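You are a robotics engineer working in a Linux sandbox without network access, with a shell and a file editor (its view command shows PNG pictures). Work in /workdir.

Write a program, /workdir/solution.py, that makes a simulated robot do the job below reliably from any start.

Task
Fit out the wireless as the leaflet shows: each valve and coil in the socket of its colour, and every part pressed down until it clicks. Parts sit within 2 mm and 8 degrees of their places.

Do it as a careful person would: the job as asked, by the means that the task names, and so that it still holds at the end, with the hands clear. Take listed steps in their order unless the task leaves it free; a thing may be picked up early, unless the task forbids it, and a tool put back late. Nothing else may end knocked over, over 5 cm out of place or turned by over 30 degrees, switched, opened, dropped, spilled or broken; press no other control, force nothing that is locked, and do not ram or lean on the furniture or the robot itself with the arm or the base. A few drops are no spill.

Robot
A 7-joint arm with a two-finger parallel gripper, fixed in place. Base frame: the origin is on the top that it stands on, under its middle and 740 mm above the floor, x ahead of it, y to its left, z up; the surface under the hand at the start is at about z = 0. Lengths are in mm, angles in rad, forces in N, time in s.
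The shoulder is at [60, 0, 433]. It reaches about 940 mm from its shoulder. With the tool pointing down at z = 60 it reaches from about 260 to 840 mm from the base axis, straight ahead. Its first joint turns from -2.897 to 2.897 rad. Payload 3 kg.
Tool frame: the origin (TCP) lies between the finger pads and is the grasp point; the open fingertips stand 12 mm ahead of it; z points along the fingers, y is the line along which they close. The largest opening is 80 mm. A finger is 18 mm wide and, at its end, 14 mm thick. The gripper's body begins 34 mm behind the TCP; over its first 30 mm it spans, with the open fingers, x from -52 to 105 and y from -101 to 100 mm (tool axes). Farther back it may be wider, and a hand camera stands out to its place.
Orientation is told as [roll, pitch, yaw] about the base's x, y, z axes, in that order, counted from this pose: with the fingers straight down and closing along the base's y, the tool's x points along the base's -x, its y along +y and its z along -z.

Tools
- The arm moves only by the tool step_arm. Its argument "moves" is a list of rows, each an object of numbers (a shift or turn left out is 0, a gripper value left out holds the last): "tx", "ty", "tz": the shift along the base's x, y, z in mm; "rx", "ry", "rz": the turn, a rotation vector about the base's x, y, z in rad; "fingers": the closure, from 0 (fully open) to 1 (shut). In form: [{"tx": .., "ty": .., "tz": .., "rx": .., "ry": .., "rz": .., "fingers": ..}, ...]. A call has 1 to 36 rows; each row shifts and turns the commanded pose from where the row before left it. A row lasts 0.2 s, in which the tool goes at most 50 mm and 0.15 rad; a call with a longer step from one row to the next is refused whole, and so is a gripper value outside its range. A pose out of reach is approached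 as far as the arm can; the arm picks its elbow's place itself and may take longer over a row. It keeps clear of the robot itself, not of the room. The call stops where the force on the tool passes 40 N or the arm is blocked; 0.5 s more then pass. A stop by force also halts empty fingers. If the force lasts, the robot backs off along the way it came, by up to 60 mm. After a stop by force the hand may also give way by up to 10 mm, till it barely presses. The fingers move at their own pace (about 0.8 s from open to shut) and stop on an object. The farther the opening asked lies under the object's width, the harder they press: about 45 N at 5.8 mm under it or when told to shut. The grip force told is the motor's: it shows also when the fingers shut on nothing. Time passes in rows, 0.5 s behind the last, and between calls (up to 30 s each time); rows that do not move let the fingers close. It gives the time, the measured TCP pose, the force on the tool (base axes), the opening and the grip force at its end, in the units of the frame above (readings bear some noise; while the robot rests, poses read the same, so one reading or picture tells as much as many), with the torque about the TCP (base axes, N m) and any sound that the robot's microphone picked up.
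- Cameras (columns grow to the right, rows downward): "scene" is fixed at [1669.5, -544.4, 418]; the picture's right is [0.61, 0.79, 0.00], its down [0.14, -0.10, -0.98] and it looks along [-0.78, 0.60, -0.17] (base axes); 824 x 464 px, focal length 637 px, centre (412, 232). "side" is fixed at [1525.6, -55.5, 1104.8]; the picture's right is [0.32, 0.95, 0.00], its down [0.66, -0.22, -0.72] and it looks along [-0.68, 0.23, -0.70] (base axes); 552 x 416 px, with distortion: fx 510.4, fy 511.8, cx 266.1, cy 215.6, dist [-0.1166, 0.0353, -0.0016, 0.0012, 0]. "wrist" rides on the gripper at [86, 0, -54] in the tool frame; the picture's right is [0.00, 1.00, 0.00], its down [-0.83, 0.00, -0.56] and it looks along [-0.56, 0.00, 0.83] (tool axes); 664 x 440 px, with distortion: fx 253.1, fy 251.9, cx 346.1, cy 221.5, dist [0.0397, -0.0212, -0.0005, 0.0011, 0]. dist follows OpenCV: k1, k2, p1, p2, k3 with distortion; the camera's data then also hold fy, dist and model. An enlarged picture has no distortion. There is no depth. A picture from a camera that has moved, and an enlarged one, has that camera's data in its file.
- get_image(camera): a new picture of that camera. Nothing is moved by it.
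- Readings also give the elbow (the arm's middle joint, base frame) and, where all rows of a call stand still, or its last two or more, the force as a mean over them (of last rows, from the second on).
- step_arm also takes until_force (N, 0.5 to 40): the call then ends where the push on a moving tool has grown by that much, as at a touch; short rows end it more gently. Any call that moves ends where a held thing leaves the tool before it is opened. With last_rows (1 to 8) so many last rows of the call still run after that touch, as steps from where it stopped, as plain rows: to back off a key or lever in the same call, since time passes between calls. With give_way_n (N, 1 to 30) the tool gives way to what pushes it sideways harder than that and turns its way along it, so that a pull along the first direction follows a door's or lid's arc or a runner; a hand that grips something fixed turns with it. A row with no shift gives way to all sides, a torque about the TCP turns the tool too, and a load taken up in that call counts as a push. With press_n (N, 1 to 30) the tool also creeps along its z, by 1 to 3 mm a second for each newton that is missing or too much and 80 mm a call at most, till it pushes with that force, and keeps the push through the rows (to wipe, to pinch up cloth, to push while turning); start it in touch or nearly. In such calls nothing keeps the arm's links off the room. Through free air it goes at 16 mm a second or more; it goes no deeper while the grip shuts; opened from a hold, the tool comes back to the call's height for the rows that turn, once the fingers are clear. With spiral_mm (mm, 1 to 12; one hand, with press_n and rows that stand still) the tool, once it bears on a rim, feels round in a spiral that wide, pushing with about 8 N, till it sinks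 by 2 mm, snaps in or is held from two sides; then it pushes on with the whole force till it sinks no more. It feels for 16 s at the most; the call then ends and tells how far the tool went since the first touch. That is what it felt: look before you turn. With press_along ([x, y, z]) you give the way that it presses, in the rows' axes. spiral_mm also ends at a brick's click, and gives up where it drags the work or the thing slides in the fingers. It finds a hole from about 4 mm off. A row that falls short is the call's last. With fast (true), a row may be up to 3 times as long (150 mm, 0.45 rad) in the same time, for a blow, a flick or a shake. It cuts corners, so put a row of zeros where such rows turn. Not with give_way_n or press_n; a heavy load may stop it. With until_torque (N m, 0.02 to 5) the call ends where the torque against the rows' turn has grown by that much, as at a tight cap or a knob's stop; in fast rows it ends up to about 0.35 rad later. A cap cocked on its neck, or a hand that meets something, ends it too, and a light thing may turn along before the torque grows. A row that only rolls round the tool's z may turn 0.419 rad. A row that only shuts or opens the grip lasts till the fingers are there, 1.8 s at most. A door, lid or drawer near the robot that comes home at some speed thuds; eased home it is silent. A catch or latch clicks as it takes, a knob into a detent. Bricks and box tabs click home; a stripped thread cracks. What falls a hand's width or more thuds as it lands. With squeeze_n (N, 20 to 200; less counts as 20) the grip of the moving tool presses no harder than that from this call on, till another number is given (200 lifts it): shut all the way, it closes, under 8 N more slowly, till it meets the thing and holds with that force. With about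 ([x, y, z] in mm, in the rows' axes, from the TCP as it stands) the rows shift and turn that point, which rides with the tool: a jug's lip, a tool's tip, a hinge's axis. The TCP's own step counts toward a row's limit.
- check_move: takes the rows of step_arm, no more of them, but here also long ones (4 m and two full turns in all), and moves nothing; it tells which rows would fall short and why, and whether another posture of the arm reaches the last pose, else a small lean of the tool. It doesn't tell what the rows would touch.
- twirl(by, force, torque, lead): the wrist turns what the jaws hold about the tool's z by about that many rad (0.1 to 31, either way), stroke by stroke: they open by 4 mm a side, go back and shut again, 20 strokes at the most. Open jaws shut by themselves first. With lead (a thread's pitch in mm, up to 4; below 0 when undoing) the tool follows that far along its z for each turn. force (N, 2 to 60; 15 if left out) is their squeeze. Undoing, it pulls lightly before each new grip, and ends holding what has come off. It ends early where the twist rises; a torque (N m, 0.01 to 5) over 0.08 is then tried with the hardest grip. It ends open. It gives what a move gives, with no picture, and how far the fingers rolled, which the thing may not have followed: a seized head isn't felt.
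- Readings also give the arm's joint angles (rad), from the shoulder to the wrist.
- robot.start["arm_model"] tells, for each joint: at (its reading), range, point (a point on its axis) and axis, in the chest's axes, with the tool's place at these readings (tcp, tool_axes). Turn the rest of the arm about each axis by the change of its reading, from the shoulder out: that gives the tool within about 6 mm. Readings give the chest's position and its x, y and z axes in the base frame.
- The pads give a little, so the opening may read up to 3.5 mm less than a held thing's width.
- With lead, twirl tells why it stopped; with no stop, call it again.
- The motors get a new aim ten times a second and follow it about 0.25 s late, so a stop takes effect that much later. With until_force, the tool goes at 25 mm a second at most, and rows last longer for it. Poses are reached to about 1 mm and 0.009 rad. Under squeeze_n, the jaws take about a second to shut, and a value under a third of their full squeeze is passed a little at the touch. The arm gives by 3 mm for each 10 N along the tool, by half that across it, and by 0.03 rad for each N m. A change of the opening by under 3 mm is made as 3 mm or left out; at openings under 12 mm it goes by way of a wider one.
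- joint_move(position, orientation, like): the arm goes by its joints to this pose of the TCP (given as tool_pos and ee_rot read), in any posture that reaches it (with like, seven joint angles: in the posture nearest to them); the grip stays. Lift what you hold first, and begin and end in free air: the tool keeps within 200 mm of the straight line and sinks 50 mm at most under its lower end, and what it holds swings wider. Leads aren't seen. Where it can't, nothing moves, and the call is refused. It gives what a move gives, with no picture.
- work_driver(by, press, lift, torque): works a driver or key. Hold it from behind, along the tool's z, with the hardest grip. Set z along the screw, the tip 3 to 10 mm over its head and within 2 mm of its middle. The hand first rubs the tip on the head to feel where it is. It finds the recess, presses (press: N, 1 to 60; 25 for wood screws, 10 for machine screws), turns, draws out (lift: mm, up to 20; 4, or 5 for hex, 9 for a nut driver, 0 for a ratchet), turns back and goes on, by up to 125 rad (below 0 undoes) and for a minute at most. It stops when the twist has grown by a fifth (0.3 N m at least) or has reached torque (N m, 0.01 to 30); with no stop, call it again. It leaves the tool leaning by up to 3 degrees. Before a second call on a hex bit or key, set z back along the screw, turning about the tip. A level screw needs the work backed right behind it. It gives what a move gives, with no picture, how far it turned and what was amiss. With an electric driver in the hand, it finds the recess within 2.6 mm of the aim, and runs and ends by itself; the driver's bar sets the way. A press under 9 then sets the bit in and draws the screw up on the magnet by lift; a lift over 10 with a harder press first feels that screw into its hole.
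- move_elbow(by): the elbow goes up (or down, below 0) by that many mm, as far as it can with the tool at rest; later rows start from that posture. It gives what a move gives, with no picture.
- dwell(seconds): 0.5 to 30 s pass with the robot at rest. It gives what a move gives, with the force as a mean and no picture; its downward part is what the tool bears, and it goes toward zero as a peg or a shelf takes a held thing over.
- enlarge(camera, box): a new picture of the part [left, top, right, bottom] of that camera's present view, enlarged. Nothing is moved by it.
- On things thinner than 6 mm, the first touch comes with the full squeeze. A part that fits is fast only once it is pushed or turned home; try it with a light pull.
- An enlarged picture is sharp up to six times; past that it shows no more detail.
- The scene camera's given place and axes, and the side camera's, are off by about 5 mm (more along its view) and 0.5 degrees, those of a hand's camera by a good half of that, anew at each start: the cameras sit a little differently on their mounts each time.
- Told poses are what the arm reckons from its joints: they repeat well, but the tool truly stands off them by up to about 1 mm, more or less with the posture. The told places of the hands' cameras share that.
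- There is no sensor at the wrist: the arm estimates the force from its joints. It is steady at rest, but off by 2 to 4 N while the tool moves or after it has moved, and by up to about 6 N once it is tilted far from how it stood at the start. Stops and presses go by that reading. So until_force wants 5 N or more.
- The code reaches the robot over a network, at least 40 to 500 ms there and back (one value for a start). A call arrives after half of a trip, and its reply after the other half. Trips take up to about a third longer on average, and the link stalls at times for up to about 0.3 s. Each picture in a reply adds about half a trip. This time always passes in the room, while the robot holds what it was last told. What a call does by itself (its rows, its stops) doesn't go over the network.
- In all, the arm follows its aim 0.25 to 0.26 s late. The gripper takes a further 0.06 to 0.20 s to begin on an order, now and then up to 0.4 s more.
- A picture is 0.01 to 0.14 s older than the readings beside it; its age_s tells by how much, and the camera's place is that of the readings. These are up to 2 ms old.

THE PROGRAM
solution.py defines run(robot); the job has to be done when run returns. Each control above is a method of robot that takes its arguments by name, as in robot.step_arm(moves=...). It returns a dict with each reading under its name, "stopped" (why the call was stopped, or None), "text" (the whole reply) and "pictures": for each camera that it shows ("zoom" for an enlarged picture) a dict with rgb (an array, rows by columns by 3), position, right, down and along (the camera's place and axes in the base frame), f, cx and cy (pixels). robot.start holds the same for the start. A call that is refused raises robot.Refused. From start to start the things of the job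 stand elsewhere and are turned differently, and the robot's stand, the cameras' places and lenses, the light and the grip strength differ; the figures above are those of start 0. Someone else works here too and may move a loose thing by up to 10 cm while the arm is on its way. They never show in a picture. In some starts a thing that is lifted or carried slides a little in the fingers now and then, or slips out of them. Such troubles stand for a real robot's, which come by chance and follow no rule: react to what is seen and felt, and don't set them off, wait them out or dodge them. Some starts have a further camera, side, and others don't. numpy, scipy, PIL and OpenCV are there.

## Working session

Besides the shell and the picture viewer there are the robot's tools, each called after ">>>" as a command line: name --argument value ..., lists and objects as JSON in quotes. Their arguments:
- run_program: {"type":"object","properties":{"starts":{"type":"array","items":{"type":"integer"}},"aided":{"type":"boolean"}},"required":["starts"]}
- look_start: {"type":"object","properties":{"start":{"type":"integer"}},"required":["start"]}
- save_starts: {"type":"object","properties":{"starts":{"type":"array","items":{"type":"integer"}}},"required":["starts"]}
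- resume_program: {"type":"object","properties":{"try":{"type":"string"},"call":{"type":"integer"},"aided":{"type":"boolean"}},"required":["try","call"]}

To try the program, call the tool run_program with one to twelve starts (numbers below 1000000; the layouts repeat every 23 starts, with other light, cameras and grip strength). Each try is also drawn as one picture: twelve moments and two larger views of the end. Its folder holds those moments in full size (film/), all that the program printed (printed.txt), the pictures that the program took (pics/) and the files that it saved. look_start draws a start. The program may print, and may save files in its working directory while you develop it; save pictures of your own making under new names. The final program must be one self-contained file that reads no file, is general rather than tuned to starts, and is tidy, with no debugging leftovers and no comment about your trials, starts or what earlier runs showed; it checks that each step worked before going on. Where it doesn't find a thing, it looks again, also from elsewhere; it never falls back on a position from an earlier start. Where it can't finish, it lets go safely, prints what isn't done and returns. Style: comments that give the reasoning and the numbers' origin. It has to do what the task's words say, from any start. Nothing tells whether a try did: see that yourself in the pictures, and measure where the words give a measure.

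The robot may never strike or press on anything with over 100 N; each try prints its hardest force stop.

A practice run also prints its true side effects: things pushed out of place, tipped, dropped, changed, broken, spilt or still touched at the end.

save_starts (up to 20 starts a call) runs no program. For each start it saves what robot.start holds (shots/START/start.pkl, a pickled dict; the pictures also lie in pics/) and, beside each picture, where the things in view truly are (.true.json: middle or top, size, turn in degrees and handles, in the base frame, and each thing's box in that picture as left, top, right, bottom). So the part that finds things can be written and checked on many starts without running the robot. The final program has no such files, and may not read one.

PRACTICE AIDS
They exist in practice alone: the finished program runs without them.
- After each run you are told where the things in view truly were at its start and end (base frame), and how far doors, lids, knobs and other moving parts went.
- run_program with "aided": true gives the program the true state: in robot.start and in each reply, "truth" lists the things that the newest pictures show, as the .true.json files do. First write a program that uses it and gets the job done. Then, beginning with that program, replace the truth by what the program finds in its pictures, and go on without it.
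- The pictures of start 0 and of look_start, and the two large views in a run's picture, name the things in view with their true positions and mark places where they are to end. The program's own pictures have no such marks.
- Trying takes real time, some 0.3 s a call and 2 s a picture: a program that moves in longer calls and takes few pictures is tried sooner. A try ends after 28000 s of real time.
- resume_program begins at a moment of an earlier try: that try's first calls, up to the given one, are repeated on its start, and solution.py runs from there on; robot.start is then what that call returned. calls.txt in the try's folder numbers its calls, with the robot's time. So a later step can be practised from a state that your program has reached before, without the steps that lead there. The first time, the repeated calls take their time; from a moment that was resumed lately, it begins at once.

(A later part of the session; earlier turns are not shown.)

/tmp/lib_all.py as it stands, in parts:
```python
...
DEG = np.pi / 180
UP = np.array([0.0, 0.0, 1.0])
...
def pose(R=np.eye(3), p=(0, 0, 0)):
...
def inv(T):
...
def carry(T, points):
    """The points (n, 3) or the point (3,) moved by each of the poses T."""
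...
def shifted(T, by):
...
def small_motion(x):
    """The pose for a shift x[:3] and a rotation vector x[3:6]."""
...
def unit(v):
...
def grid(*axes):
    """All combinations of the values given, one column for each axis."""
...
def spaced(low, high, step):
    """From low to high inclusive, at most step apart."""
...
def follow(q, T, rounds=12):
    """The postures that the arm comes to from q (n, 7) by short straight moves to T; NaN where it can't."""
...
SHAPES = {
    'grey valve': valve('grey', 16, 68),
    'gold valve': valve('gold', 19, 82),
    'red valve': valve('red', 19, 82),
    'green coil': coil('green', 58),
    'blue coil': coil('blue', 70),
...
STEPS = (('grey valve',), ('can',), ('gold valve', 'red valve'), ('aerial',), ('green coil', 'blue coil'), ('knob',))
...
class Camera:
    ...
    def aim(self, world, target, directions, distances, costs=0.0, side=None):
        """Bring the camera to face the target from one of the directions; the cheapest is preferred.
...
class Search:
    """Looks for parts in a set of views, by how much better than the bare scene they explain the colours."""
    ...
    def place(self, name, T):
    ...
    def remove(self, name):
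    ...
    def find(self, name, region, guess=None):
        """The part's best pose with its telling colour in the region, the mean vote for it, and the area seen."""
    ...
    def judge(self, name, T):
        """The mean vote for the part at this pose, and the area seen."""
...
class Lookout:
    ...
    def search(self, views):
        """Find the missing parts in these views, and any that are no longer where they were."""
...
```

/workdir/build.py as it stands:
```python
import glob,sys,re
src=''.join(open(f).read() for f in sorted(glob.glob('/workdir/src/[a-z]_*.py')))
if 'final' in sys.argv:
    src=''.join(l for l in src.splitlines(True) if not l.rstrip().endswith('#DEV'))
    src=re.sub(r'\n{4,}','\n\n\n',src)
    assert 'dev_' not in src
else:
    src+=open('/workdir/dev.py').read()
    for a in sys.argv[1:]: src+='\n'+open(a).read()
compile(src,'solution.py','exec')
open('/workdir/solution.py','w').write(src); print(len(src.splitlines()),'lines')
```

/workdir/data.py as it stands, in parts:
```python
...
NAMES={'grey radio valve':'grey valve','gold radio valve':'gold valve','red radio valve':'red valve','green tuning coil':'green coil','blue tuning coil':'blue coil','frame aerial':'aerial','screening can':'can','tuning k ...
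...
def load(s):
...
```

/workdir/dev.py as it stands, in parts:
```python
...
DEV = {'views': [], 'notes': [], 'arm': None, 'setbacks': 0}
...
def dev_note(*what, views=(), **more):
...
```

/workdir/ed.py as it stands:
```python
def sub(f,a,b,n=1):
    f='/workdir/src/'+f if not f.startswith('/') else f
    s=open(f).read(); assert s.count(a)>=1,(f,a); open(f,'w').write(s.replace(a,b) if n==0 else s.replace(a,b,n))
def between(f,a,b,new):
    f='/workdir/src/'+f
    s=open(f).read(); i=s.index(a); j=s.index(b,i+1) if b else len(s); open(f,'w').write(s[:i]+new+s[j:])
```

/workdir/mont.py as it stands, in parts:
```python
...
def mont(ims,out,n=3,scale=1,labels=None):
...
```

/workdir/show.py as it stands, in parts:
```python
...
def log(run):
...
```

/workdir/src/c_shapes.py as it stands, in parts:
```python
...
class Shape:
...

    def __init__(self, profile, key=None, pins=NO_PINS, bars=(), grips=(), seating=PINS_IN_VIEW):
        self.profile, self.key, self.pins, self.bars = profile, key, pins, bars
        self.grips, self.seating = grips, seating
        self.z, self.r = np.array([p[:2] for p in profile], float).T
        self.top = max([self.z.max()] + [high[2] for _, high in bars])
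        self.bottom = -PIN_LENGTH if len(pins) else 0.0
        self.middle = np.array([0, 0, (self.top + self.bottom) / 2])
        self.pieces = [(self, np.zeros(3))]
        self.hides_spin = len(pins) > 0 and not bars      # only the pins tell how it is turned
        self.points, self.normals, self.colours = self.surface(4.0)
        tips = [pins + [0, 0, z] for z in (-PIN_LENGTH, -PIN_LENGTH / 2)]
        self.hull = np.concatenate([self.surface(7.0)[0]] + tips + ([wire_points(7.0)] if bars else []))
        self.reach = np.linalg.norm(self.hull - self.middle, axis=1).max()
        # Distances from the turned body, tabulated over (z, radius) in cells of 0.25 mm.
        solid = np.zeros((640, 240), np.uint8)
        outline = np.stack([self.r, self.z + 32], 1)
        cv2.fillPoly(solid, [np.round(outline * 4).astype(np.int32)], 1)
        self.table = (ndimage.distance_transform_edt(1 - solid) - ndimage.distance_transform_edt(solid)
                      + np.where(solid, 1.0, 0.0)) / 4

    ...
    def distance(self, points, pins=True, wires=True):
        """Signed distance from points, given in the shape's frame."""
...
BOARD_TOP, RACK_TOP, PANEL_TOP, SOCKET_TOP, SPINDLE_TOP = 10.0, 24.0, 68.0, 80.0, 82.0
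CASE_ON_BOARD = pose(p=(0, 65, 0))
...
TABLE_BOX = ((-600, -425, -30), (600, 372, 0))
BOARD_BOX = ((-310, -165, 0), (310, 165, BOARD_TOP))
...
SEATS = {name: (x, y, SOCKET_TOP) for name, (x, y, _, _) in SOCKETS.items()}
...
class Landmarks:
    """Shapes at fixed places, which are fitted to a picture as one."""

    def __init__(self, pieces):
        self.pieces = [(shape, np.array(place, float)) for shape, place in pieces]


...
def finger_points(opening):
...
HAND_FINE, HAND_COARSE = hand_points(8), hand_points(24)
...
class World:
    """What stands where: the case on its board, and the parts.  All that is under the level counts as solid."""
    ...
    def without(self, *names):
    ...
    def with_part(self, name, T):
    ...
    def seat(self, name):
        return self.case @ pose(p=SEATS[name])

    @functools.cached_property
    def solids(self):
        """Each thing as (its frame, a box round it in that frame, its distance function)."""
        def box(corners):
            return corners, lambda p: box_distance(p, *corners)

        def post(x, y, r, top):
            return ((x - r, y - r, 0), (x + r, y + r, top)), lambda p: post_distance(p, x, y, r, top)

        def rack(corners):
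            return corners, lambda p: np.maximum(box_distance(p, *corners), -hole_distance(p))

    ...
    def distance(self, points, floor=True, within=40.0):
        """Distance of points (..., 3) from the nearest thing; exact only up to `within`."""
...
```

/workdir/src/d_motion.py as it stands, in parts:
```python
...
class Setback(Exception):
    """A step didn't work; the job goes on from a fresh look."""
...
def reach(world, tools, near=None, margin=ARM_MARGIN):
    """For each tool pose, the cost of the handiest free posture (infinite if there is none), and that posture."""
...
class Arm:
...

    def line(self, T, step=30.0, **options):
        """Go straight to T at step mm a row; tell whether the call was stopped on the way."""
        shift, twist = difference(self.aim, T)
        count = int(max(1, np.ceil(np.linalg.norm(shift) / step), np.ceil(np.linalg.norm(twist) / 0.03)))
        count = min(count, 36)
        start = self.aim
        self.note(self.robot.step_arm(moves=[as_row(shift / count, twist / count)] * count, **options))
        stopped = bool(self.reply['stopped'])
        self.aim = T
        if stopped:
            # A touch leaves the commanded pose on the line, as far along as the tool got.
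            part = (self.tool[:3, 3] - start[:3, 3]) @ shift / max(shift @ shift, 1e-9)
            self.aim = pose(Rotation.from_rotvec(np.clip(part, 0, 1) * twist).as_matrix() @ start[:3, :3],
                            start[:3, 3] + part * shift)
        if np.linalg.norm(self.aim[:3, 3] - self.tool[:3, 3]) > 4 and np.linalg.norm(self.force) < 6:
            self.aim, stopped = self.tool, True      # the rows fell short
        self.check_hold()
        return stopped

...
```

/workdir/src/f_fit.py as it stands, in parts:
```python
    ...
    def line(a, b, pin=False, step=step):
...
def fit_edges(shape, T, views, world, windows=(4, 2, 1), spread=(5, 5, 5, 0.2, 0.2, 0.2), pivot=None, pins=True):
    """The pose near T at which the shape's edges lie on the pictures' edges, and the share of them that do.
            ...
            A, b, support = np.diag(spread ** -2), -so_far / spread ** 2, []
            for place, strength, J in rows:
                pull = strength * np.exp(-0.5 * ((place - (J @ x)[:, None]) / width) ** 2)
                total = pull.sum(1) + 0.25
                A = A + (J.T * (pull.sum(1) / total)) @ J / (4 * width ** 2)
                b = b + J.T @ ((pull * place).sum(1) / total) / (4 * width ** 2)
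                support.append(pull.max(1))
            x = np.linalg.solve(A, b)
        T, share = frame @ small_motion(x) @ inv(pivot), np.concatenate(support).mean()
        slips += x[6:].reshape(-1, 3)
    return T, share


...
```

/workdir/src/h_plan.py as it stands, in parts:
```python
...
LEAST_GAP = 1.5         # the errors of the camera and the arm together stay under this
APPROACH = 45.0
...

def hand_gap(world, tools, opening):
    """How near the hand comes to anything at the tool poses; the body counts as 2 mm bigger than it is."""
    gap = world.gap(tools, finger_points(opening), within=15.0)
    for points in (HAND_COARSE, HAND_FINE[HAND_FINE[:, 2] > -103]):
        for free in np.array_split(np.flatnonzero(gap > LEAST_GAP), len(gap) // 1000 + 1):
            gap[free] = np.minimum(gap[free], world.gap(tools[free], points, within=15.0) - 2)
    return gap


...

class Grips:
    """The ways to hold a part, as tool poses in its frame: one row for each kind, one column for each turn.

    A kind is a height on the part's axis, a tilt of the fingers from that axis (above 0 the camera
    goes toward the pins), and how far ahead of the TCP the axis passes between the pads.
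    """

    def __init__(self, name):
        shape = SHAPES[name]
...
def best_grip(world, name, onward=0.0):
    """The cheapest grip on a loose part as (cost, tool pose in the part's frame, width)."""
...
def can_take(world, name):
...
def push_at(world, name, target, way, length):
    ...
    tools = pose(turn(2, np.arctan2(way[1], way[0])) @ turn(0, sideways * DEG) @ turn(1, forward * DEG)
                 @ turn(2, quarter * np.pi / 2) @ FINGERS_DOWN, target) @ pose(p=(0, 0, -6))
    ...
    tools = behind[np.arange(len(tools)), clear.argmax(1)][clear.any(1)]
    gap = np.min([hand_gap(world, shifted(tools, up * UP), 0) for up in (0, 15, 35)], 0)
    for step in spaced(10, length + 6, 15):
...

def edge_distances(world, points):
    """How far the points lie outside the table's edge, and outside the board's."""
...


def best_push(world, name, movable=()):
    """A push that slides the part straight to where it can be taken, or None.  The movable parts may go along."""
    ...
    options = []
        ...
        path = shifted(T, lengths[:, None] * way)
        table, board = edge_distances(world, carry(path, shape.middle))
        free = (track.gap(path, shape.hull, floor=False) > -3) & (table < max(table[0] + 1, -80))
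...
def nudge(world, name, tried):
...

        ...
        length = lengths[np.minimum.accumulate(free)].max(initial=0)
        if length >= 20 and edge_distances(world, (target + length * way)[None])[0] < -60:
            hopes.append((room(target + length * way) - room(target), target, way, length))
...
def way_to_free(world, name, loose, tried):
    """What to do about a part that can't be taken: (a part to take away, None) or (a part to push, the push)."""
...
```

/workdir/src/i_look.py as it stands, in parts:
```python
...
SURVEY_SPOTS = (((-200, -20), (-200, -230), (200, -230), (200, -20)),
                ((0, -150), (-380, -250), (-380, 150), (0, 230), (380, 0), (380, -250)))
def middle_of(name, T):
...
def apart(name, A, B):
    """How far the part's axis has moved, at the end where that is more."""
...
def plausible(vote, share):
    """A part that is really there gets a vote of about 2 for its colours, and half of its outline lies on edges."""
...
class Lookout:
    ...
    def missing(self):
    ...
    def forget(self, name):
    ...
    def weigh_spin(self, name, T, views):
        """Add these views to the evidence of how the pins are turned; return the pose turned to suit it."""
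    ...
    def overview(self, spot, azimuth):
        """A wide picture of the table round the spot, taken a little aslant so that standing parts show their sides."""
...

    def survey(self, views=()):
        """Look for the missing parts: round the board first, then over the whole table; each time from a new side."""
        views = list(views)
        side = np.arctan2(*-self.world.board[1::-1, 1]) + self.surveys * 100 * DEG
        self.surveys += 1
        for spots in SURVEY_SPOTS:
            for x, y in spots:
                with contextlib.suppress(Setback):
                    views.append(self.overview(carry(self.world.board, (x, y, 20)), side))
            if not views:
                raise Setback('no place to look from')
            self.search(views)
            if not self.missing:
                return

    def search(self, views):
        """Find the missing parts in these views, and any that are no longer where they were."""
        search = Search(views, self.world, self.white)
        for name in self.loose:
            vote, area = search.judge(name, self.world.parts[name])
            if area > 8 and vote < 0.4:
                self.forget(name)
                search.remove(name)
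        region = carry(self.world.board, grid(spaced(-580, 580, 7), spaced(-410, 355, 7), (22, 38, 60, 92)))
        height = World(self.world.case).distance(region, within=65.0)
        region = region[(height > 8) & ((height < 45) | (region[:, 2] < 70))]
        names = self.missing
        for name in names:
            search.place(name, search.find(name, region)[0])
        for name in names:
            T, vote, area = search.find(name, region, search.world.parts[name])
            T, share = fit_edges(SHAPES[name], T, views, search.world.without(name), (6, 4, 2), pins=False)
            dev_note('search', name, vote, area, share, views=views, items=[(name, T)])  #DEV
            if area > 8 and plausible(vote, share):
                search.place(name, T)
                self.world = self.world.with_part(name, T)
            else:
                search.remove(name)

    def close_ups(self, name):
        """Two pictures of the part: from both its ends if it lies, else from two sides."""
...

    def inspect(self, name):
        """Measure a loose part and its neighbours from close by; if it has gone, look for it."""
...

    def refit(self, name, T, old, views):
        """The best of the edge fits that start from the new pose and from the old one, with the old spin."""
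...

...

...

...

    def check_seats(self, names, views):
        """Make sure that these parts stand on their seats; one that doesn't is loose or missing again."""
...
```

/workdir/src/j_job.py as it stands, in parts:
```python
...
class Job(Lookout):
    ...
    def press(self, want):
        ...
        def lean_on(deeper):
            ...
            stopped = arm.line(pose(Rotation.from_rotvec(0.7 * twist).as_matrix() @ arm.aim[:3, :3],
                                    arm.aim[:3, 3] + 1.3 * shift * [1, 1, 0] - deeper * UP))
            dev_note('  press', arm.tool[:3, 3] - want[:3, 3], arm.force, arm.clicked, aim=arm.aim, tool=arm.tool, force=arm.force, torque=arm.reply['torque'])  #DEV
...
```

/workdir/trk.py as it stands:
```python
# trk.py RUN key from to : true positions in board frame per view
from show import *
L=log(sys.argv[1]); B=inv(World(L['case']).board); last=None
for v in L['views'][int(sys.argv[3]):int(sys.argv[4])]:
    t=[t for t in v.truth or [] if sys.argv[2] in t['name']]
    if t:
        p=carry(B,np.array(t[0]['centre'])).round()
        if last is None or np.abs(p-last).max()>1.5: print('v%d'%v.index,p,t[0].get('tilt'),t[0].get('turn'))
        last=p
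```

```bash
cd /workdir; python - <<'EOF'
import glob,re,numpy as np
for f in sorted(glob.glob('runs/01[4-9]_*/notes.txt')):
    L=open(f).read().splitlines(); out=[]; seq=[]
    for l in L:
        if '  press ' in l:
            m=re.findall(r'\[([^\]]*)\]',l); seq.append((float(m[1].split()[2]),'True' in l))
        m=re.search(r'pressed (\w+ ?\w*) (True|False)',l)
        if m:
            pre=[a for a,c in seq if not c]
            out.append('%s%s:%s'%(m.group(1)[:3],'' if m.group(2)=='True' else '!','%.0f'%max(pre) if pre else '-')); seq=[]
    print(f[5:16],' '.join(out))
EOF
```

```text
014_start1/ gre:20 can:16 gol:17 red:17 aer:11 gre:14 blu:15 kno:18 kno:21
014_start10 gre:14 can:- gol:17 red:18 aer:16 gre:20 blu:12 kno:-
014_start2/ gre:14 can:14 gol:11 red:17 aer:10 gre:15 blu:11 kno:19
015_start0/ gre:19 can:11 gol:18 red:14 aer:9 gre:11 blu:16 kno:18
015_start11 gre:17 can:19 gol:25 red:20 aer:15 gre:19 blu:22
015_start3/ gre:21 can:10 gol:16 red!:5 aer:20 gre:- blu:15 kno:16
015_start4/ gre:15 can:19 gol:17 red:19 aer:20 gre:14 blu:16 kno:12
015_start5/ gre:13 can:15
015_start6/ gre:17 can:16 gol:15 red:18 aer:8 gre:20 blu:17
015_start7/ gre:15 can:12 gol:20 red:20 aer:17 gre:12 blu:16 kno:12
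015_start8/ 
015_start9/ gre:16 can:13 gol:14 red:12 aer:18 gre:- blu:13 kno:9
017_start12 gre:15 can:16 gol:15 red:13 aer:- gre:14 blu:13
017_start5/ gre:17 can:15 gol:18 red:23 aer:12 gre:16 blu:19 kno:19
017_start6/ gre:13 can:14 gol:18 red:15 aer:9 gre:14 blu:18 kno:-
018_start12 gre:15 can:14 gol:16 red:12
018_start13 gre:18 can:9
018_start14 gre!:5 can:12
019_start11 gre!:5 can:22 gol:24 red:20 aer:14 gre:- blu:16 kno:20 kno:15
019_start15 
019_start16 gre:12 can:7 gol:12 red:18 aer:- gre:13 blu:18 kno:19
019_start17 gre:16 can:11 gol:12 red:13 aer:16 gre:- blu:10 kno:12
019_start18 gre!:4 can:15 gol:14 red:15 aer:9 gre:10 blu:9 kno:14
019_start8/ gre:12
```

```bash
cd /workdir; python show.py 019_start17 69,71,76 0.75; python trk.py 019_start17 knob 0 50
```

```text
v0 [-237.   94.   22.] 0 None
v45 [-237.   94.   46.] 0 None
v47 [ 274. -308.   36.] 0 None
v49 [ 274. -307.   12.] 0 None
```

View /workdir/pics/a.png

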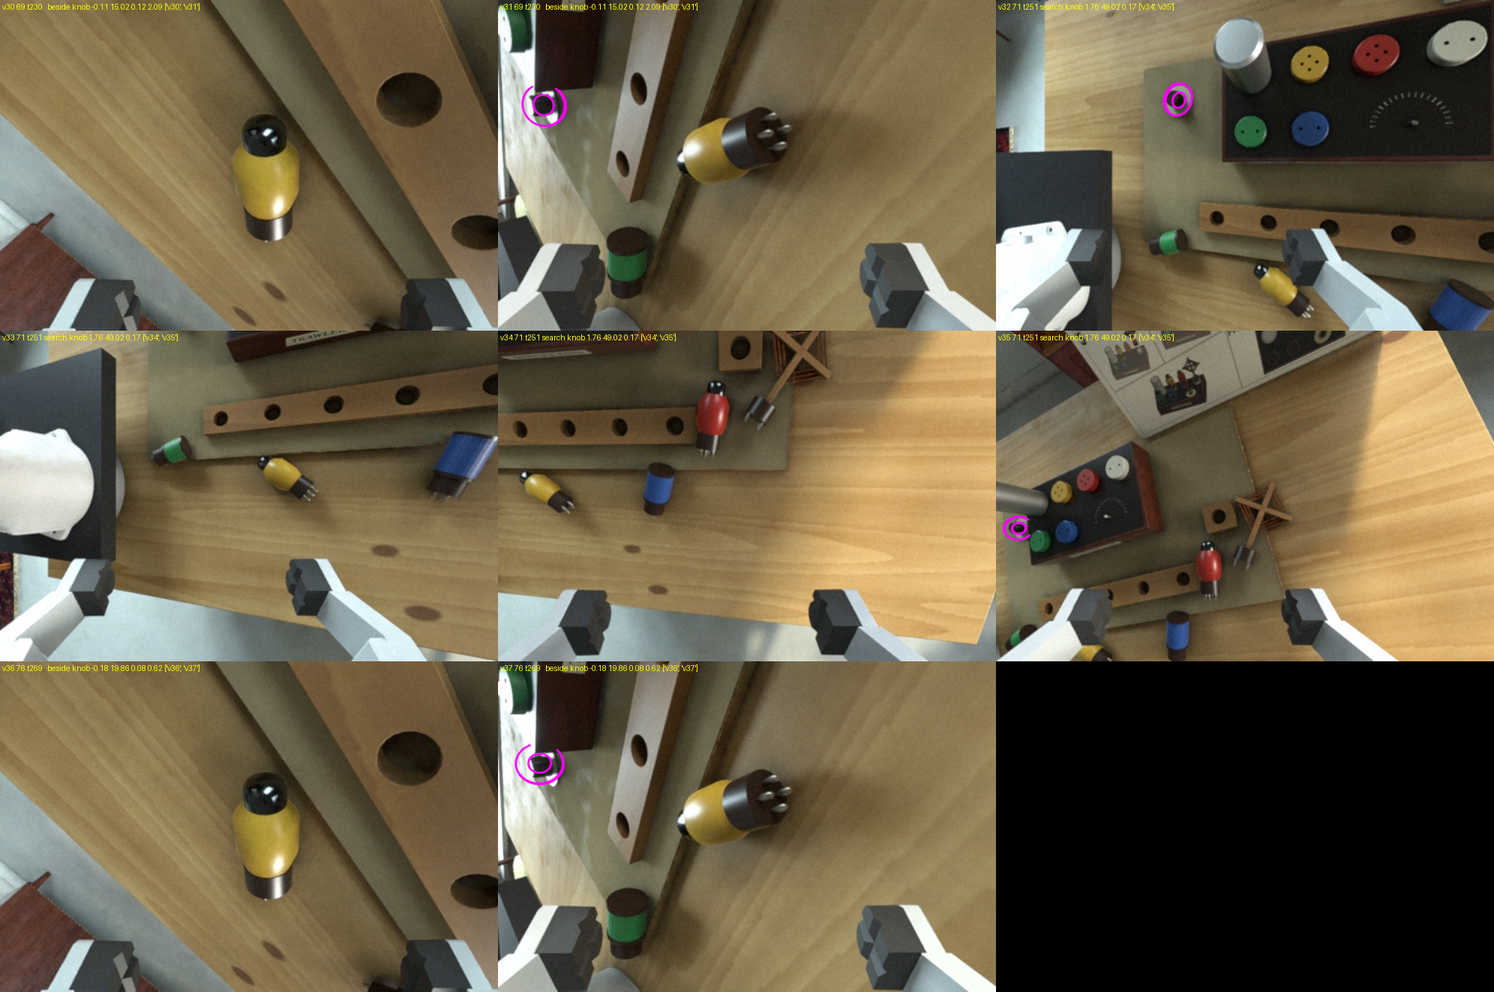

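```bash
cd /workdir; cat > t31.py <<'EOF'
from data import *
np.set_printoptions(suppress=True,precision=1,linewidth=200)
E={}
for f in sorted(glob.glob('runs/01[5-9]_*/log.pkl')):
    if '018' in f: continue
    L=pickle.load(open(f,'rb'))
    for n in L['notes']:
        if ' before ' in n['line']:
            tr={NAMES.get(t['name']):t for t in L['views'][n['views'][0]]['truth'] or []}
            me,T0=n['items'][0]
            for k,T in n['parts'].items():
                if k in tr and k not in n['seated']:
                    m=carry(T,SHAPES[k].middle); d=np.linalg.norm(m-carry(T0,SHAPES[me].middle))
                    e=m-tr[k]['centre']
                    if d<130:
                        E.setdefault((k==me,k),[]).append(np.linalg.norm(e))
                        if np.linalg.norm(e)>4.5: print(f[5:16],n['line'][:30],'|',k,e,'d%.0f'%d)
for k in sorted(E): print(k,len(E[k]),np.percentile(E[k],[50,90,100]))
EOF
python t31.py
```

```text
015_start11 56 t269 before can 71.00 0.59  | green coil [6.3 0.7 0.8] d91
015_start4/ 126 t406 before red valve 58.0 | green coil [ 6.2 -2.4 -1.8] d112
015_start4/ 151 t465 before aerial 27.60 0 | green coil [ 6.2 -2.4 -1.8] d99
015_start6/ 280 t766 before knob 47.26 0.0 | knob [31.8 41.9 -1.1] d1
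015_start8/ 77 t457 before knob 47.26 0.66 | grey valve [ -62.8 1957.4  765.4] d94
019_start16 15 t95 before can 71.00 0.53 2 | knob [  0.    0.7 -23. ] d77
019_start17 126 t453 before red valve 48.0 | aerial [7.3 3.1 8.2] d110
(False, 'aerial') 14 [ 1.2  2.2 11.4]
(False, 'blue coil') 17 [1.4 2.2 2.4]
(False, 'can') 9 [1.6 4.  4.3]
(False, 'gold valve') 5 [1.4 1.7 1.7]
(False, 'green coil') 16 [1.2 6.6 6.9]
(False, 'grey valve') 2 [1051.6 1892.4 2102.7]
(False, 'knob') 18 [ 1.2  1.7 23. ]
(False, 'red valve') 8 [1.9 2.2 2.3]
(True, 'aerial') 27 [1.1 1.9 3.1]
(True, 'blue coil') 21 [1.1 1.8 2.1]
(True, 'can') 20 [1.5 2.6 3. ]
(True, 'gold valve') 19 [1.5 2.  2.5]
(True, 'green coil') 24 [1.1 1.9 2.4]
(True, 'grey valve') 22 [1.3 1.9 2. ]
(True, 'knob') 28 [ 1.3  2.3 52.6]
(True, 'red valve') 22 [1.8 2.8 3.5]
```

```bash
cd /workdir; python - <<'EOF'
from show import *
ims=[]
for run,ks in (('019_start15',(34,36)),('019_start17',(33,)),('019_start8',(23,))):
    L=log(run)
    for k in ks:
        v=L['views'][k]; im=v.rgb.astype(np.uint8).copy(); m=(v.open_view<0.5).astype(np.uint8)
        cv2.drawContours(im,cv2.findContours(m,cv2.RETR_LIST,cv2.CHAIN_APPROX_NONE)[0],-1,(255,0,255),1); ims.append(im[220:])
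mont(ims,'pics/a.png',2,1.1,['']*4)
EOF
```

```text
(no output)
```

View /workdir/pics/a.png

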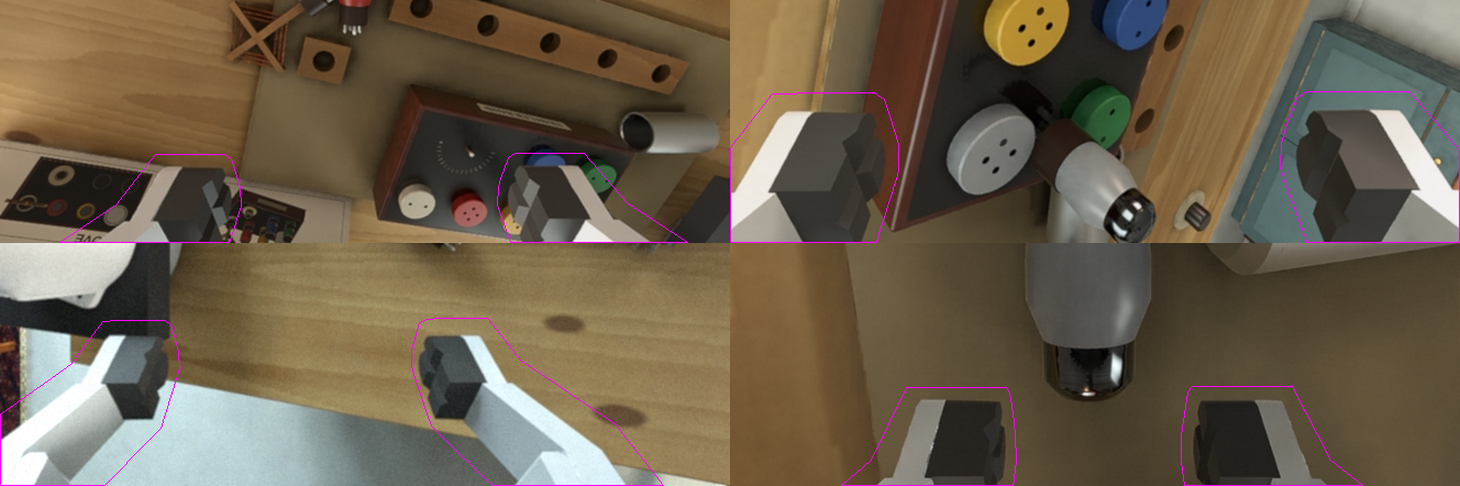

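```bash
cd /workdir; python - <<'EOF'
from ed import *
# ---- share of a barely visible outline
sub('f_fit.py','''        T, share = frame @ small_motion(x) @ inv(pivot), np.concatenate(support).mean()
''','''        support = np.concatenate(support)
        T, share = frame @ small_motion(x) @ inv(pivot), support.sum() / max(len(support), shape.least_outline)
''')
sub('c_shapes.py','''    """

    def __init__(self, profile, key=None''','''    """

    least_outline = 120       # fewer points of outline than this prove little: any clutter fits them

    def __init__(self, profile, key=None''')
sub('c_shapes.py','''    """Shapes at fixed places, which are fitted to a picture as one."""
''','''    """Shapes at fixed places, which are fitted to a picture as one."""

    least_outline = 40
''')
# ---- precarious parts
sub('c_shapes.py','''        return self.case @ pose(p=SEATS[name])
''','''        return self.case @ pose(p=SEATS[name])

    def edge_distances(self, points):
        """How far the points lie outside the table's edge, and outside the board's."""
        x, y, _ = carry(inv(self.board), points).T
        return [np.max([low[0] - x, x - high[0], low[1] - y, y - high[1]], 0) for low, high in (TABLE_BOX, BOARD_BOX)]

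    def precarious(self, name):
        """Whether a touch could roll the part over the board's edge, which gives it the speed to leave the table."""
        shape, T = SHAPES[name], self.parts[name]
        board = self.edge_distances(carry(T, shape.middle) + np.outer((0, -35, 35), np.cross(UP, T[:3, 2])))[1]
        return abs(T[2, 2]) < 0.25 and not shape.bars and board[0] < 3 and board.max() > 0
''')
between('h_plan.py','def edge_distances(','def best_push(','')
sub('h_plan.py','edge_distances(world, carry(path, shape.middle))','world.edge_distances(carry(path, shape.middle))')
sub('h_plan.py','edge_distances(world, (target + length * way)[None])[0] < -60','world.edge_distances(target + length * way)[0] < -60')
between('h_plan.py','def hand_gap(','class Grips','''def wary_gap(world, tools, points, spared=None):
    """Like World.gap, but a part that is about to roll away counts as 7 mm nearer, unless it is the spared one."""
    gap = world.gap(tools, points, within=15.0)
    for name, T in world.parts.items():
        if name != spared and world.precarious(name):
            near = np.linalg.norm(tools[:, :3, 3] - T[:3, 3], axis=1) < 260
            gap[near] = np.minimum(gap[near], SHAPES[name].distance(carry(inv(T) @ tools[near], points)).min(1) - 7)
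    return gap


def hand_gap(world, tools, opening, spared=None):
    """How near the hand comes to anything at the tool poses; the body counts as 2 mm bigger than it is."""
    gap = wary_gap(world, tools, finger_points(opening), spared)
    for points in (HAND_COARSE, HAND_FINE[HAND_FINE[:, 2] > -103]):
        for free in np.array_split(np.flatnonzero(gap > LEAST_GAP), len(gap) // 1000 + 1):
            gap[free] = np.minimum(gap[free], wary_gap(world, tools[free], points, spared) - 2)
    return gap


def hand_costs(world, tools, openings, near=None):
    """The cost of coming to each tool pose and leaving it, both along the fingers and straight up; and the posture."""
    gap = np.zeros(len(tools))
    for opening in np.unique(openings):
        some = np.flatnonzero(openings == opening)
        gap[some] = hand_gap(world, tools[some], opening)
        points = np.concatenate([finger_points(opening), HAND_COARSE[HAND_COARSE[:, 2] > -103]])
        for back, up in ((15, 0), (30, 0), (APPROACH, 0), (0, 15), (0, 35)):
            some = some[gap[some] > LEAST_GAP]
            away = shifted(tools[some], up * UP - back * tools[some, :3, 2])
            gap[some] = np.minimum(gap[some], wary_gap(world, away, points))
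    costs, q = np.full(len(tools), np.inf), np.zeros((len(tools), 7))
    free = gap > LEAST_GAP
    costs[free], q[free] = reach(world, tools[free], near)
    for away in (tools @ pose(p=-APPROACH * UP), shifted(tools, 35 * UP)):
        some = np.flatnonzero(np.isfinite(costs))
        if len(some):
            costs[some[np.isnan(follow(q[some], away[some], 6)).any(1)]] = np.inf
    return costs + 8 * np.exp(-gap.clip(0) / 2.5), q


''')
sub('h_plan.py','hand_gap(world, shifted(tools, up * UP), 0) for up','hand_gap(world, shifted(tools, up * UP), 0, name) for up')
# ---- pressing
sub('d_motion.py','''    def line(self, T, step=30.0, **options):
        """Go straight to T at step mm a row; tell whether the call was stopped on the way."""''','''    def line(self, T, step=30.0, pressing=False, **options):
        """Go straight to T at step mm a row; tell whether the call was stopped on the way."""''')
sub('d_motion.py','''        if np.linalg.norm(self.aim[:3, 3] - self.tool[:3, 3]) > 4 and np.linalg.norm(self.force) < 6:''','''        if np.linalg.norm(self.aim[:3, 3] - self.tool[:3, 3]) > 4 and np.linalg.norm(self.force) < 6 and not pressing:''')
sub('j_job.py','''arm.aim[:3, 3] + 1.3 * shift * [1, 1, 0] - deeper * UP))''','''arm.aim[:3, 3] + 1.3 * shift * [1, 1, 0] - deeper * UP), pressing=True)''')
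# ---- looking
between('i_look.py','    def survey(','    def close_ups(','''    def survey(self, views=()):
        """Look for the missing parts: round the board first, then over the whole table; each time from a new side."""
        side = np.arctan2(*-self.world.board[1::-1, 1]) + self.surveys * 100 * DEG
        self.surveys += 1
        on_case = [] if views else [(CASE_ON_BOARD[:2, 3], side + k) for k in (np.pi / 2, -np.pi / 2)]
        views = list(views)
        for more, spots in zip((on_case, []), SURVEY_SPOTS):
            for (x, y), azimuth in more + [(spot, side) for spot in spots]:
                with contextlib.suppress(Setback):
                    views.append(self.overview(carry(self.world.board, (x, y, 20)), azimuth))
            # What is found is looked at from close by.  If it isn't there, those pictures keep it from being found again.
            for _ in range(2 * bool(views)):
                found = self.search(views)
                for name in found:
                    with contextlib.suppress(Setback):
                        close = self.close_ups(name)
                        views += [] if self.measure(name, close) else close
                if set(found) <= set(self.loose):
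                    break
            if not self.missing:
                return

    def search(self, views):
        """Look in these views for the missing parts and for any that are no longer where they were; list those found."""
        search = Search(views, self.world, self.white)
        for name in self.loose:
            vote, area = search.judge(name, self.world.parts[name])
            if area > 8 and vote < 0.4:
                self.forget(name)
                search.remove(name)
        region = carry(self.world.board, grid(spaced(-580, 580, 7), spaced(-410, 355, 7), (22, 38, 60, 92, 116)))
        height = World(self.world.case).distance(region, within=65.0)
        region = region[(height > 8) & ((height < 45) | (region[:, 2] < 70))]
        names = self.missing
        for name in names:
            search.place(name, search.find(name, region)[0])
        for name in names:
            T, vote, area = search.find(name, region, search.world.parts[name])
            T, share = fit_edges(SHAPES[name], T, views, search.world.without(name), (6, 4, 2), pins=False)
            dev_note('search', name, vote, area, share, views=views, items=[(name, T)])  #DEV
            if area > 8 and plausible(vote, share):
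                search.place(name, T)
                self.world = self.world.with_part(name, T)
            else:
                search.remove(name)
        return [name for name in names if name in self.loose]

''')
between('i_look.py','    def inspect(','    def refit(','''    def measure(self, name, views):
        """Find a loose part's exact pose in its close-ups; if it isn't there, it is missing.  Tell whether it is there."""
        search, bare = Search(views, self.world, self.white), World(self.world.case)
        old = self.world.parts[name]
        region = carry(old, SHAPES[name].key[1] * UP) + grid(*[spaced(-42, 42, 6)] * 2, spaced(-18, 27, 9))
        region = region[bare.distance(region) > 6]
        T, share = self.refit(name, search.find(name, region, old)[0] if len(region) else old, old, views)
        vote, area = search.judge(name, T)
        dev_note('inspect', name, vote, area, share, apart(name, T, old), views=views, items=[(name, T)])  #DEV
        sunk = bare.gap(T, SHAPES[name].hull[SHAPES[name].hull[:, 2] >= 0]) < -SPINDLE_TOP + PANEL_TOP
        if share < 0.22 or area < 6 or sunk or not plausible(vote, share):
            self.forget(name)
            return False
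        if apart(name, T, old) > 4:
            self.spins.pop(name, None)
        if SHAPES[name].hides_spin and T[2, 2] < 0.9:
            T = self.weigh_spin(name, T, views)
        self.world = self.world.with_part(name, T)
        return True

    def inspect(self, name, neighbours=True):
        """Measure a loose part from close by, and then those of its neighbours that seem to have moved."""
        views = self.close_ups(name)
        if not self.measure(name, views):
            raise Setback(f'the {name} is not where it was')
        search = Search(views, self.world, self.white)
        for other in self.loose if neighbours else ():
            old = self.world.parts[other]
            vote, area = search.judge(other, old)
            if other != name and area > 12:
                T, share = fit_edges(SHAPES[other], old, views, self.world.without(other), (3, 1.5),
                                     (1, 1, 1, 0.03, 0.03, 0.03), pins=False)
                dev_note('  beside', other, vote, area, share, apart(other, T, old), views=views, items=[(other, T)])  #DEV
                if vote < 0.5 and share < 0.2 or apart(other, T, old) > 4:
                    self.inspect(other, False)

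''')
between('i_look.py','    def check_seats(',None,'''    def off_seat(self, name, views):
        """None if the views don't speak against the part's being on its seat; else whether it shows near there."""
        seat = self.world.parts[name]
        T, share = fit_edges(SHAPES[name], seat, views, self.world.without(name), (4, 2, 1),
                             (1, 1, 2, 0.03, 0.03, 0.03), pins=False)
        vote, area = Search(views, self.world, self.white).judge(name, seat)
        dev_note('check', name, share, vote, area, middle_of(name, T) - middle_of(name, seat), views=views, items=[(name, T)])  #DEV
        gone = area > 8 and vote < 0.2 and share < 0.15
        return gone or share > 0.3 and np.linalg.norm(middle_of(name, T) - middle_of(name, seat)) > 4

    def check_seats(self, names, views):
        """Make sure that these parts stand on their seats; one that doesn't, also from close by, is loose again."""
        for name in names:
            if self.off_seat(name, views) and self.off_seat(name, self.close_ups(name)):
                self.seated.discard(name)
                raise Setback(f'the {name} is not on its seat')
''')
sub('i_look.py','''        """None if the views don't speak against the part's being on its seat; else whether it shows near there."""''','''        """Whether the views show the seat without the part, or the part a good way off it."""''')
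EOF
cat > t32.py <<'EOF'
from show import *
import time
np.set_printoptions(suppress=True,precision=2,linewidth=200)
L=log('019_start8'); n=L['notes'][47]; W=World(L['case'],n['parts'])
print({k:W.precarious(k) for k in W.parts})
t=time.time(); print(can_take(W,'grey valve'),best_grip(W,'grey valve')[0],time.time()-t)
loose=[k for k in W.parts]
print(way_to_free(W,'grey valve',loose,[])[0] if not can_take(W,'grey valve') else '')
gt=pickle.load(open('gt.pkl','rb'))
for s in range(23):
    W=World(gt[s]['case'],gt[s]['parts']); p=[k for k in W.parts if W.precarious(k)]
    if p: print(s,[(k,carry(inv(W.board)@W.parts[k],SHAPES[k].middle).round()) for k in p])
EOF
python t32.py
```

```text
{'blue coil': np.False_, 'green coil': np.False_, 'gold valve': np.False_, 'can': np.True_, 'grey valve': np.False_, 'knob': np.False_, 'aerial': False, 'red valve': np.False_}
False inf 0.7612090110778809
can
0 [('grey valve', array([ -89., -155.,   26.])), ('gold valve', array([ 296., -103.,   29.])), ('blue coil', array([-167., -152.,   29.]))]
2 [('grey valve', array([ -99., -143.,   25.])), ('blue coil', array([  -9., -153.,   28.]))]
7 [('green coil', array([  11., -149.,   28.]))]
8 [('can', array([-303.,  -22.,   36.]))]
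9 [('gold valve', array([  36., -149.,   29.]))]
13 [('grey valve', array([-122., -159.,   26.]))]
14 [('grey valve', array([-251., -141.,   26.]))]
15 [('gold valve', array([ 143., -147.,   28.]))]
16 [('green coil', array([  82., -152.,   29.]))]
17 [('green coil', array([-250., -157.,   27.]))]
18 [('gold valve', array([  12., -146.,   29.])), ('blue coil', array([ 239., -143.,   29.]))]
19 [('grey valve', array([-150., -157.,   26.])), ('gold valve', array([ -70., -161.,   28.]))]
20 [('gold valve', array([ 130., -156.,   28.])), ('red valve', array([277., -89.,  28.]))]
21 [('can', array([-289.,  -40.,   35.]))]
```

```bash
cd /workdir; python - <<'EOF'
from ed import *
sub('i_look.py','''        sunk = bare.gap(T, SHAPES[name].hull[SHAPES[name].hull[:, 2] >= 0]) < -SPINDLE_TOP + PANEL_TOP
''','''        sunk = bare.gap(T, SHAPES[name].hull) < -15       # more than a seated part takes in of a socket or the spindle
''')
EOF
cat > t33.py <<'EOF'
from data import *
import time,sys
gt=pickle.load(open('gt.pkl','rb'))
for s in map(int,sys.argv[1:]):
    W=World(gt[s]['case'],gt[s]['parts']); out=[]; seated=[]; t=time.time()
    try:
      for name in [n for st in STEPS for n in st]:
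        for _ in range(6):
            if name not in W.parts or can_take(W,name): break
            loose=[k for k in W.parts if k not in seated]
            other,push=way_to_free(W,name,loose,[])
            if push: W=W.with_part(other,shifted(W.parts[other],push[2]-6*unit(push[2]))); out.append(f'push {other} for {name}')
            else: W=W.without(other); out.append(f'move {other} for {name}')
        else: out.append('STUCK '+name)
        W=W.with_part(name,W.seat(name)); seated.append(name)
    except Setback as e: out.append('!!'+str(e))
    print(s,out,'%.0fs'%(time.time()-t),flush=True)
EOF
export OMP_NUM_THREADS=1; (timeout 560 python t33.py 0 2 4 6 8 10 12 14 16 18 20 22 > o1.txt 2>&1 & timeout 560 python t33.py 1 3 5 7 9 11 13 15 17 19 21 > o2.txt 2>&1; wait); cat o1.txt o2.txt
```

```text
0 [] 4s
2 [] 1s
4 ['push green coil for green coil'] 9s
6 ['move aerial for red valve'] 1s
8 ['move can for grey valve', 'push blue coil for blue coil'] 15s
10 [] 0s
12 [] 1s
14 [] 1s
16 [] 1s
18 [] 1s
20 ['push green coil for green coil'] 7s
22 ['push blue coil for blue coil'] 10s
1 ['move knob for can', 'push can for can', 'push green coil for gold valve', 'push gold valve for gold valve'] 47s
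3 ['push gold valve for gold valve'] 11s
5 [] 1s
7 [] 1s
9 [] 1s
11 ['push green coil for green coil', '!!no way to take the knob'] 28s
13 [] 1s
15 ['!!no way to take the knob'] 29s
17 [] 1s
19 [] 1s
21 [] 1s
```

```bash
cd /workdir; python build.py
```

```text
2616 lines
```

>>> run_program --starts '[8,15,19,20,21,22]' --aided true

```text
start 8: the program ran to its end; ended at 1204 s after 586 calls; force stops 0; side effects: none; picture: runs/020_start8/film.png
truly, at the start (base frame, mm): grey radio valve middle [341.0, -70.0, 26.0], turned 129.0 degrees; gold radio valve middle [402.0, 53.0, 29.0], turned 138.0 degrees; red radio valve middle [603.0, 273.0, 52.0], turned -34.0 degrees; green tuning coil middle [574.0, 33.0, 21.0], turned -100.0 degrees; blue tuning coil middle [568.0, 225.0, 29.0], turned 127.0 degrees; frame aerial middle [640.0, 347.0, 28.0], turned -177.0 degrees; screening can middle [276.0, -25.0, 36.0], turned 46.0 degrees; tuning knob middle [260.0, 139.0, 24.0], turned -101.0 degrees; wireless case middle [428.0, 251.0, 46.0], turned 45.0 degrees; beige work board middle [474.0, 205.0, 12.0], turned 45.0 degrees; wireless leaflet middle [548.0, 654.0, 133.0], turned 45.0 degrees
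truly, at the end (base frame, mm): grey radio valve middle [332.0, 209.0, 109.0], turned 135.0 degrees; gold radio valve middle [381.0, 259.0, 116.0], turned 45.0 degrees; red radio valve middle [429.0, 305.0, 116.0], turned 45.0 degrees; green tuning coil middle [387.0, 154.0, 104.0], turned -135.0 degrees; blue tuning coil middle [436.0, 203.0, 110.0], turned 46.0 degrees; frame aerial middle [475.0, 352.0, 142.0], turned -135.0 degrees; screening can middle [332.0, 209.0, 115.0], turned -63.0 degrees; tuning knob middle [506.0, 272.0, 82.0], turned 21.0 degrees; wireless case middle [428.0, 251.0, 46.0], turned 45.0 degrees; beige work board middle [474.0, 205.0, 12.0], turned 45.0 degrees
All parts are seated and have clicked.
seated 8 setbacks 0 sim 1203 real 1788 cpu 252 views 165

start 15: the program ran to its end; ended at 1273 s after 700 calls; force stops 1, the hardest at 40 N; side effects: none; picture: runs/020_start15/film.png
truly, at the start (base frame, mm): grey radio valve middle [254.0, 261.0, 26.0], turned -91.0 degrees; gold radio valve middle [287.0, 623.0, 29.0], turned 178.0 degrees; red radio valve middle [246.0, 714.0, 29.0], turned 102.0 degrees; green tuning coil middle [331.0, 509.0, 19.0], turned -49.0 degrees; blue tuning coil middle [415.0, 485.0, 19.0], turned 47.0 degrees; frame aerial middle [186.0, 783.0, 18.0], turned -131.0 degrees; screening can middle [177.0, 274.0, 36.0], turned -167.0 degrees; tuning knob middle [45.0, 245.0, 24.0], turned 90.0 degrees; beige work board middle [140.0, 480.0, 12.0], turned 90.0 degrees; wireless case middle [75.0, 480.0, 46.0], turned 90.0 degrees
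truly, at the end (base frame, mm): grey radio valve middle [38.0, 382.0, 109.0], turned 90.0 degrees; gold radio valve middle [37.0, 453.0, 116.0], turned 0.0 degrees; red radio valve middle [38.0, 518.0, 117.0], turned -90.0 degrees; green tuning coil middle [115.0, 382.0, 104.0], turned 90.0 degrees; blue tuning coil middle [115.0, 452.0, 110.0], turned -91.0 degrees; frame aerial middle [37.0, 585.0, 142.0], turned -90.0 degrees; screening can middle [37.0, 382.0, 115.0], turned -152.0 degrees; tuning knob middle [115.0, 550.0, 82.0], turned 139.0 degrees; wireless case middle [75.0, 480.0, 46.0], turned 90.0 degrees; beige work board middle [140.0, 480.0, 12.0], turned 90.0 degrees
Setback: the aerial left the fingers
Setback: the green coil left the fingers
Setback: a move was refused (it found no way there; nothing moved)
Setback: the blue coil left the fingers
All parts are seated and have clicked.
seated 8 setbacks 4 sim 1272 real 1741 cpu 240 views 200

start 19: the program ran to its end; ended at 1001 s after 483 calls; force stops 0; side effects: none; picture: runs/020_start19/film.png
truly, at the start (base frame, mm): grey radio valve middle [514.0, -47.0, 26.0], turned -8.0 degrees; gold radio valve middle [573.0, 7.0, 29.0], turned 98.0 degrees; red radio valve middle [671.0, 265.0, 29.0], turned 90.0 degrees; green tuning coil middle [378.0, -78.0, 29.0], turned -179.0 degrees; blue tuning coil middle [767.0, 238.0, 29.0], turned 0.0 degrees; frame aerial middle [735.0, 353.0, 25.0], turned -84.0 degrees; screening can middle [315.0, -7.0, 36.0], turned 81.0 degrees; tuning knob middle [334.0, 76.0, 24.0], turned 33.0 degrees; wireless case middle [463.0, 216.0, 46.0], turned 45.0 degrees; beige work board middle [509.0, 170.0, 12.0], turned 45.0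 degrees; wireless leaflet middle [584.0, 619.0, 133.0], turned 45.0 degrees
truly, at the end (base frame, mm): grey radio valve middle [367.0, 173.0, 109.0], turned -45.0 degrees; gold radio valve middle [417.0, 223.0, 116.0], turned 45.0 degrees; red radio valve middle [463.0, 269.0, 116.0], turned 135.0 degrees; green tuning coil middle [422.0, 118.0, 104.0], turned 44.0 degrees; blue tuning coil middle [472.0, 167.0, 110.0], turned 46.0 degrees; frame aerial middle [511.0, 317.0, 142.0], turned -135.0 degrees; screening can middle [367.0, 173.0, 115.0], turned 68.0 degrees; tuning knob middle [541.0, 237.0, 82.0], turned 148.0 degrees; wireless case middle [463.0, 215.0, 46.0], turned 45.0 degrees; beige work board middle [509.0, 170.0, 12.0], turned 45.0 degrees
Setback: a move was stopped (None)
Setback: the blue coil left the fingers
All parts are seated and have clicked.
seated 8 setbacks 2 sim 1001 real 1412 cpu 177 views 139

start 20: the program ran to its end; ended at 1133 s after 598 calls; force stops 0; side effects: none; picture: runs/020_start20/film.png
truly, at the start (base frame, mm): grey radio valve middle [425.0, -329.0, 20.0], turned -124.0 degrees; gold radio valve middle [610.0, -295.0, 29.0], turned 100.0 degrees; red radio valve middle [757.0, -228.0, 29.0], turned -177.0 degrees; green tuning coil middle [355.0, -186.0, 29.0], turned 75.0 degrees; blue tuning coil middle [340.0, -377.0, 19.0], turned -112.0 degrees; frame aerial middle [748.0, -145.0, 29.0], turned -83.0 degrees; screening can middle [249.0, -178.0, 36.0], turned -18.0 degrees; tuning knob middle [245.0, -45.0, 24.0], turned 0.0 degrees; wireless case middle [480.0, -75.0, 46.0], turned 0.0 degrees; beige work board middle [480.0, -140.0, 12.0], turned 0.0 degrees
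truly, at the end (base frame, mm): grey radio valve middle [382.0, -37.0, 109.0], turned 90.0 degrees; gold radio valve middle [452.0, -37.0, 116.0], turned -90.0 degrees; red radio valve middle [518.0, -37.0, 116.0], turned 180.0 degrees; green tuning coil middle [382.0, -115.0, 104.0], turned 0.0 degrees; blue tuning coil middle [452.0, -115.0, 110.0], turned -180.0 degrees; frame aerial middle [585.0, -37.0, 142.0], turned 0.0 degrees; screening can middle [382.0, -37.0, 115.0], turned 133.0 degrees; tuning knob middle [550.0, -115.0, 82.0], turned -101.0 degrees; wireless case middle [480.0, -75.0, 46.0], turned 0.0 degrees; beige work board middle [480.0, -140.0, 12.0], turned 0.0 degrees
All parts are seated and have clicked.
seated 8 setbacks 0 sim 1133 real 1708 cpu 167 views 165

start 21: the program ran to its end; ended at 810 s after 505 calls; force stops 0; side effects: none; picture: runs/020_start21/film.png
truly, at the start (base frame, mm): grey radio valve middle [438.0, 480.0, 16.0], turned -154.0 degrees; gold radio valve middle [434.0, 542.0, 21.0], turned 72.0 degrees; red radio valve middle [299.0, 633.0, 29.0], turned 98.0 degrees; green tuning coil middle [446.0, 352.0, 19.0], turned -119.0 degrees; blue tuning coil middle [439.0, 419.0, 19.0], turned 31.0 degrees; frame aerial middle [259.0, 731.0, 23.0], turned 36.0 degrees; screening can middle [280.0, 141.0, 36.0], turned 60.0 degrees; tuning knob middle [226.0, 237.0, 24.0], turned -104.0 degrees; wireless case middle [175.0, 430.0, 46.0], turned 90.0 degrees; beige work board middle [240.0, 430.0, 12.0], turned 90.0 degrees
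truly, at the end (base frame, mm): grey radio valve middle [137.0, 332.0, 109.0], turned 0.0 degrees; gold radio valve middle [137.0, 402.0, 116.0], turned 90.0 degrees; red radio valve middle [137.0, 469.0, 116.0], turned 91.0 degrees; green tuning coil middle [215.0, 332.0, 104.0], turned 90.0 degrees; blue tuning coil middle [215.0, 402.0, 110.0], turned -90.0 degrees; frame aerial middle [137.0, 535.0, 142.0], turned -90.0 degrees; screening can middle [137.0, 332.0, 115.0], turned -10.0 degrees; tuning knob middle [215.0, 500.0, 82.0], turned -44.0 degrees; wireless case middle [175.0, 430.0, 46.0], turned 90.0 degrees; beige work board middle [240.0, 430.0, 12.0], turned 90.0 degrees
All parts are seated and have clicked.
seated 8 setbacks 0 sim 809 real 1224 cpu 144 views 141

start 22: the program ran to its end; ended at 883 s after 492 calls; force stops 0; side effects: none; picture: runs/020_start22/film.png
truly, at the start (base frame, mm): grey radio valve middle [114.0, 318.0, 17.0], turned 102.0 degrees; gold radio valve middle [121.0, 395.0, 22.0], turned -99.0 degrees; red radio valve middle [273.0, 267.0, 29.0], turned -8.0 degrees; green tuning coil middle [141.0, 618.0, 28.0], turned -166.0 degrees; blue tuning coil middle [255.0, 531.0, 29.0], turned -29.0 degrees; frame aerial middle [290.0, 175.0, 86.0], turned -90.0 degrees; screening can middle [266.0, 685.0, 36.0], turned -87.0 degrees; tuning knob middle [347.0, 654.0, 24.0], turned 75.0 degrees; wireless case middle [375.0, 420.0, 46.0], turned -90.0 degrees; beige work board middle [310.0, 420.0, 12.0], turned -90.0 degrees
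truly, at the end (base frame, mm): grey radio valve middle [414.0, 517.0, 110.0], turned 0.0 degrees; gold radio valve middle [413.0, 448.0, 116.0], turned -90.0 degrees; red radio valve middle [413.0, 382.0, 116.0], turned 0.0 degrees; green tuning coil middle [335.0, 518.0, 104.0], turned -90.0 degrees; blue tuning coil middle [335.0, 448.0, 110.0], turned 90.0 degrees; frame aerial middle [413.0, 315.0, 142.0], turned 90.0 degrees; screening can middle [413.0, 518.0, 115.0], turned -22.0 degrees; tuning knob middle [335.0, 350.0, 82.0], turned -120.0 degrees; wireless case middle [375.0, 420.0, 46.0], turned -90.0 degrees; beige work board middle [310.0, 420.0, 12.0], turned -90.0 degrees
Setback: the can is not where it was
Setback: the blue coil left the fingers
All parts are seated and have clicked.
seated 8 setbacks 2 sim 883 real 1300 cpu 178 views 141
```

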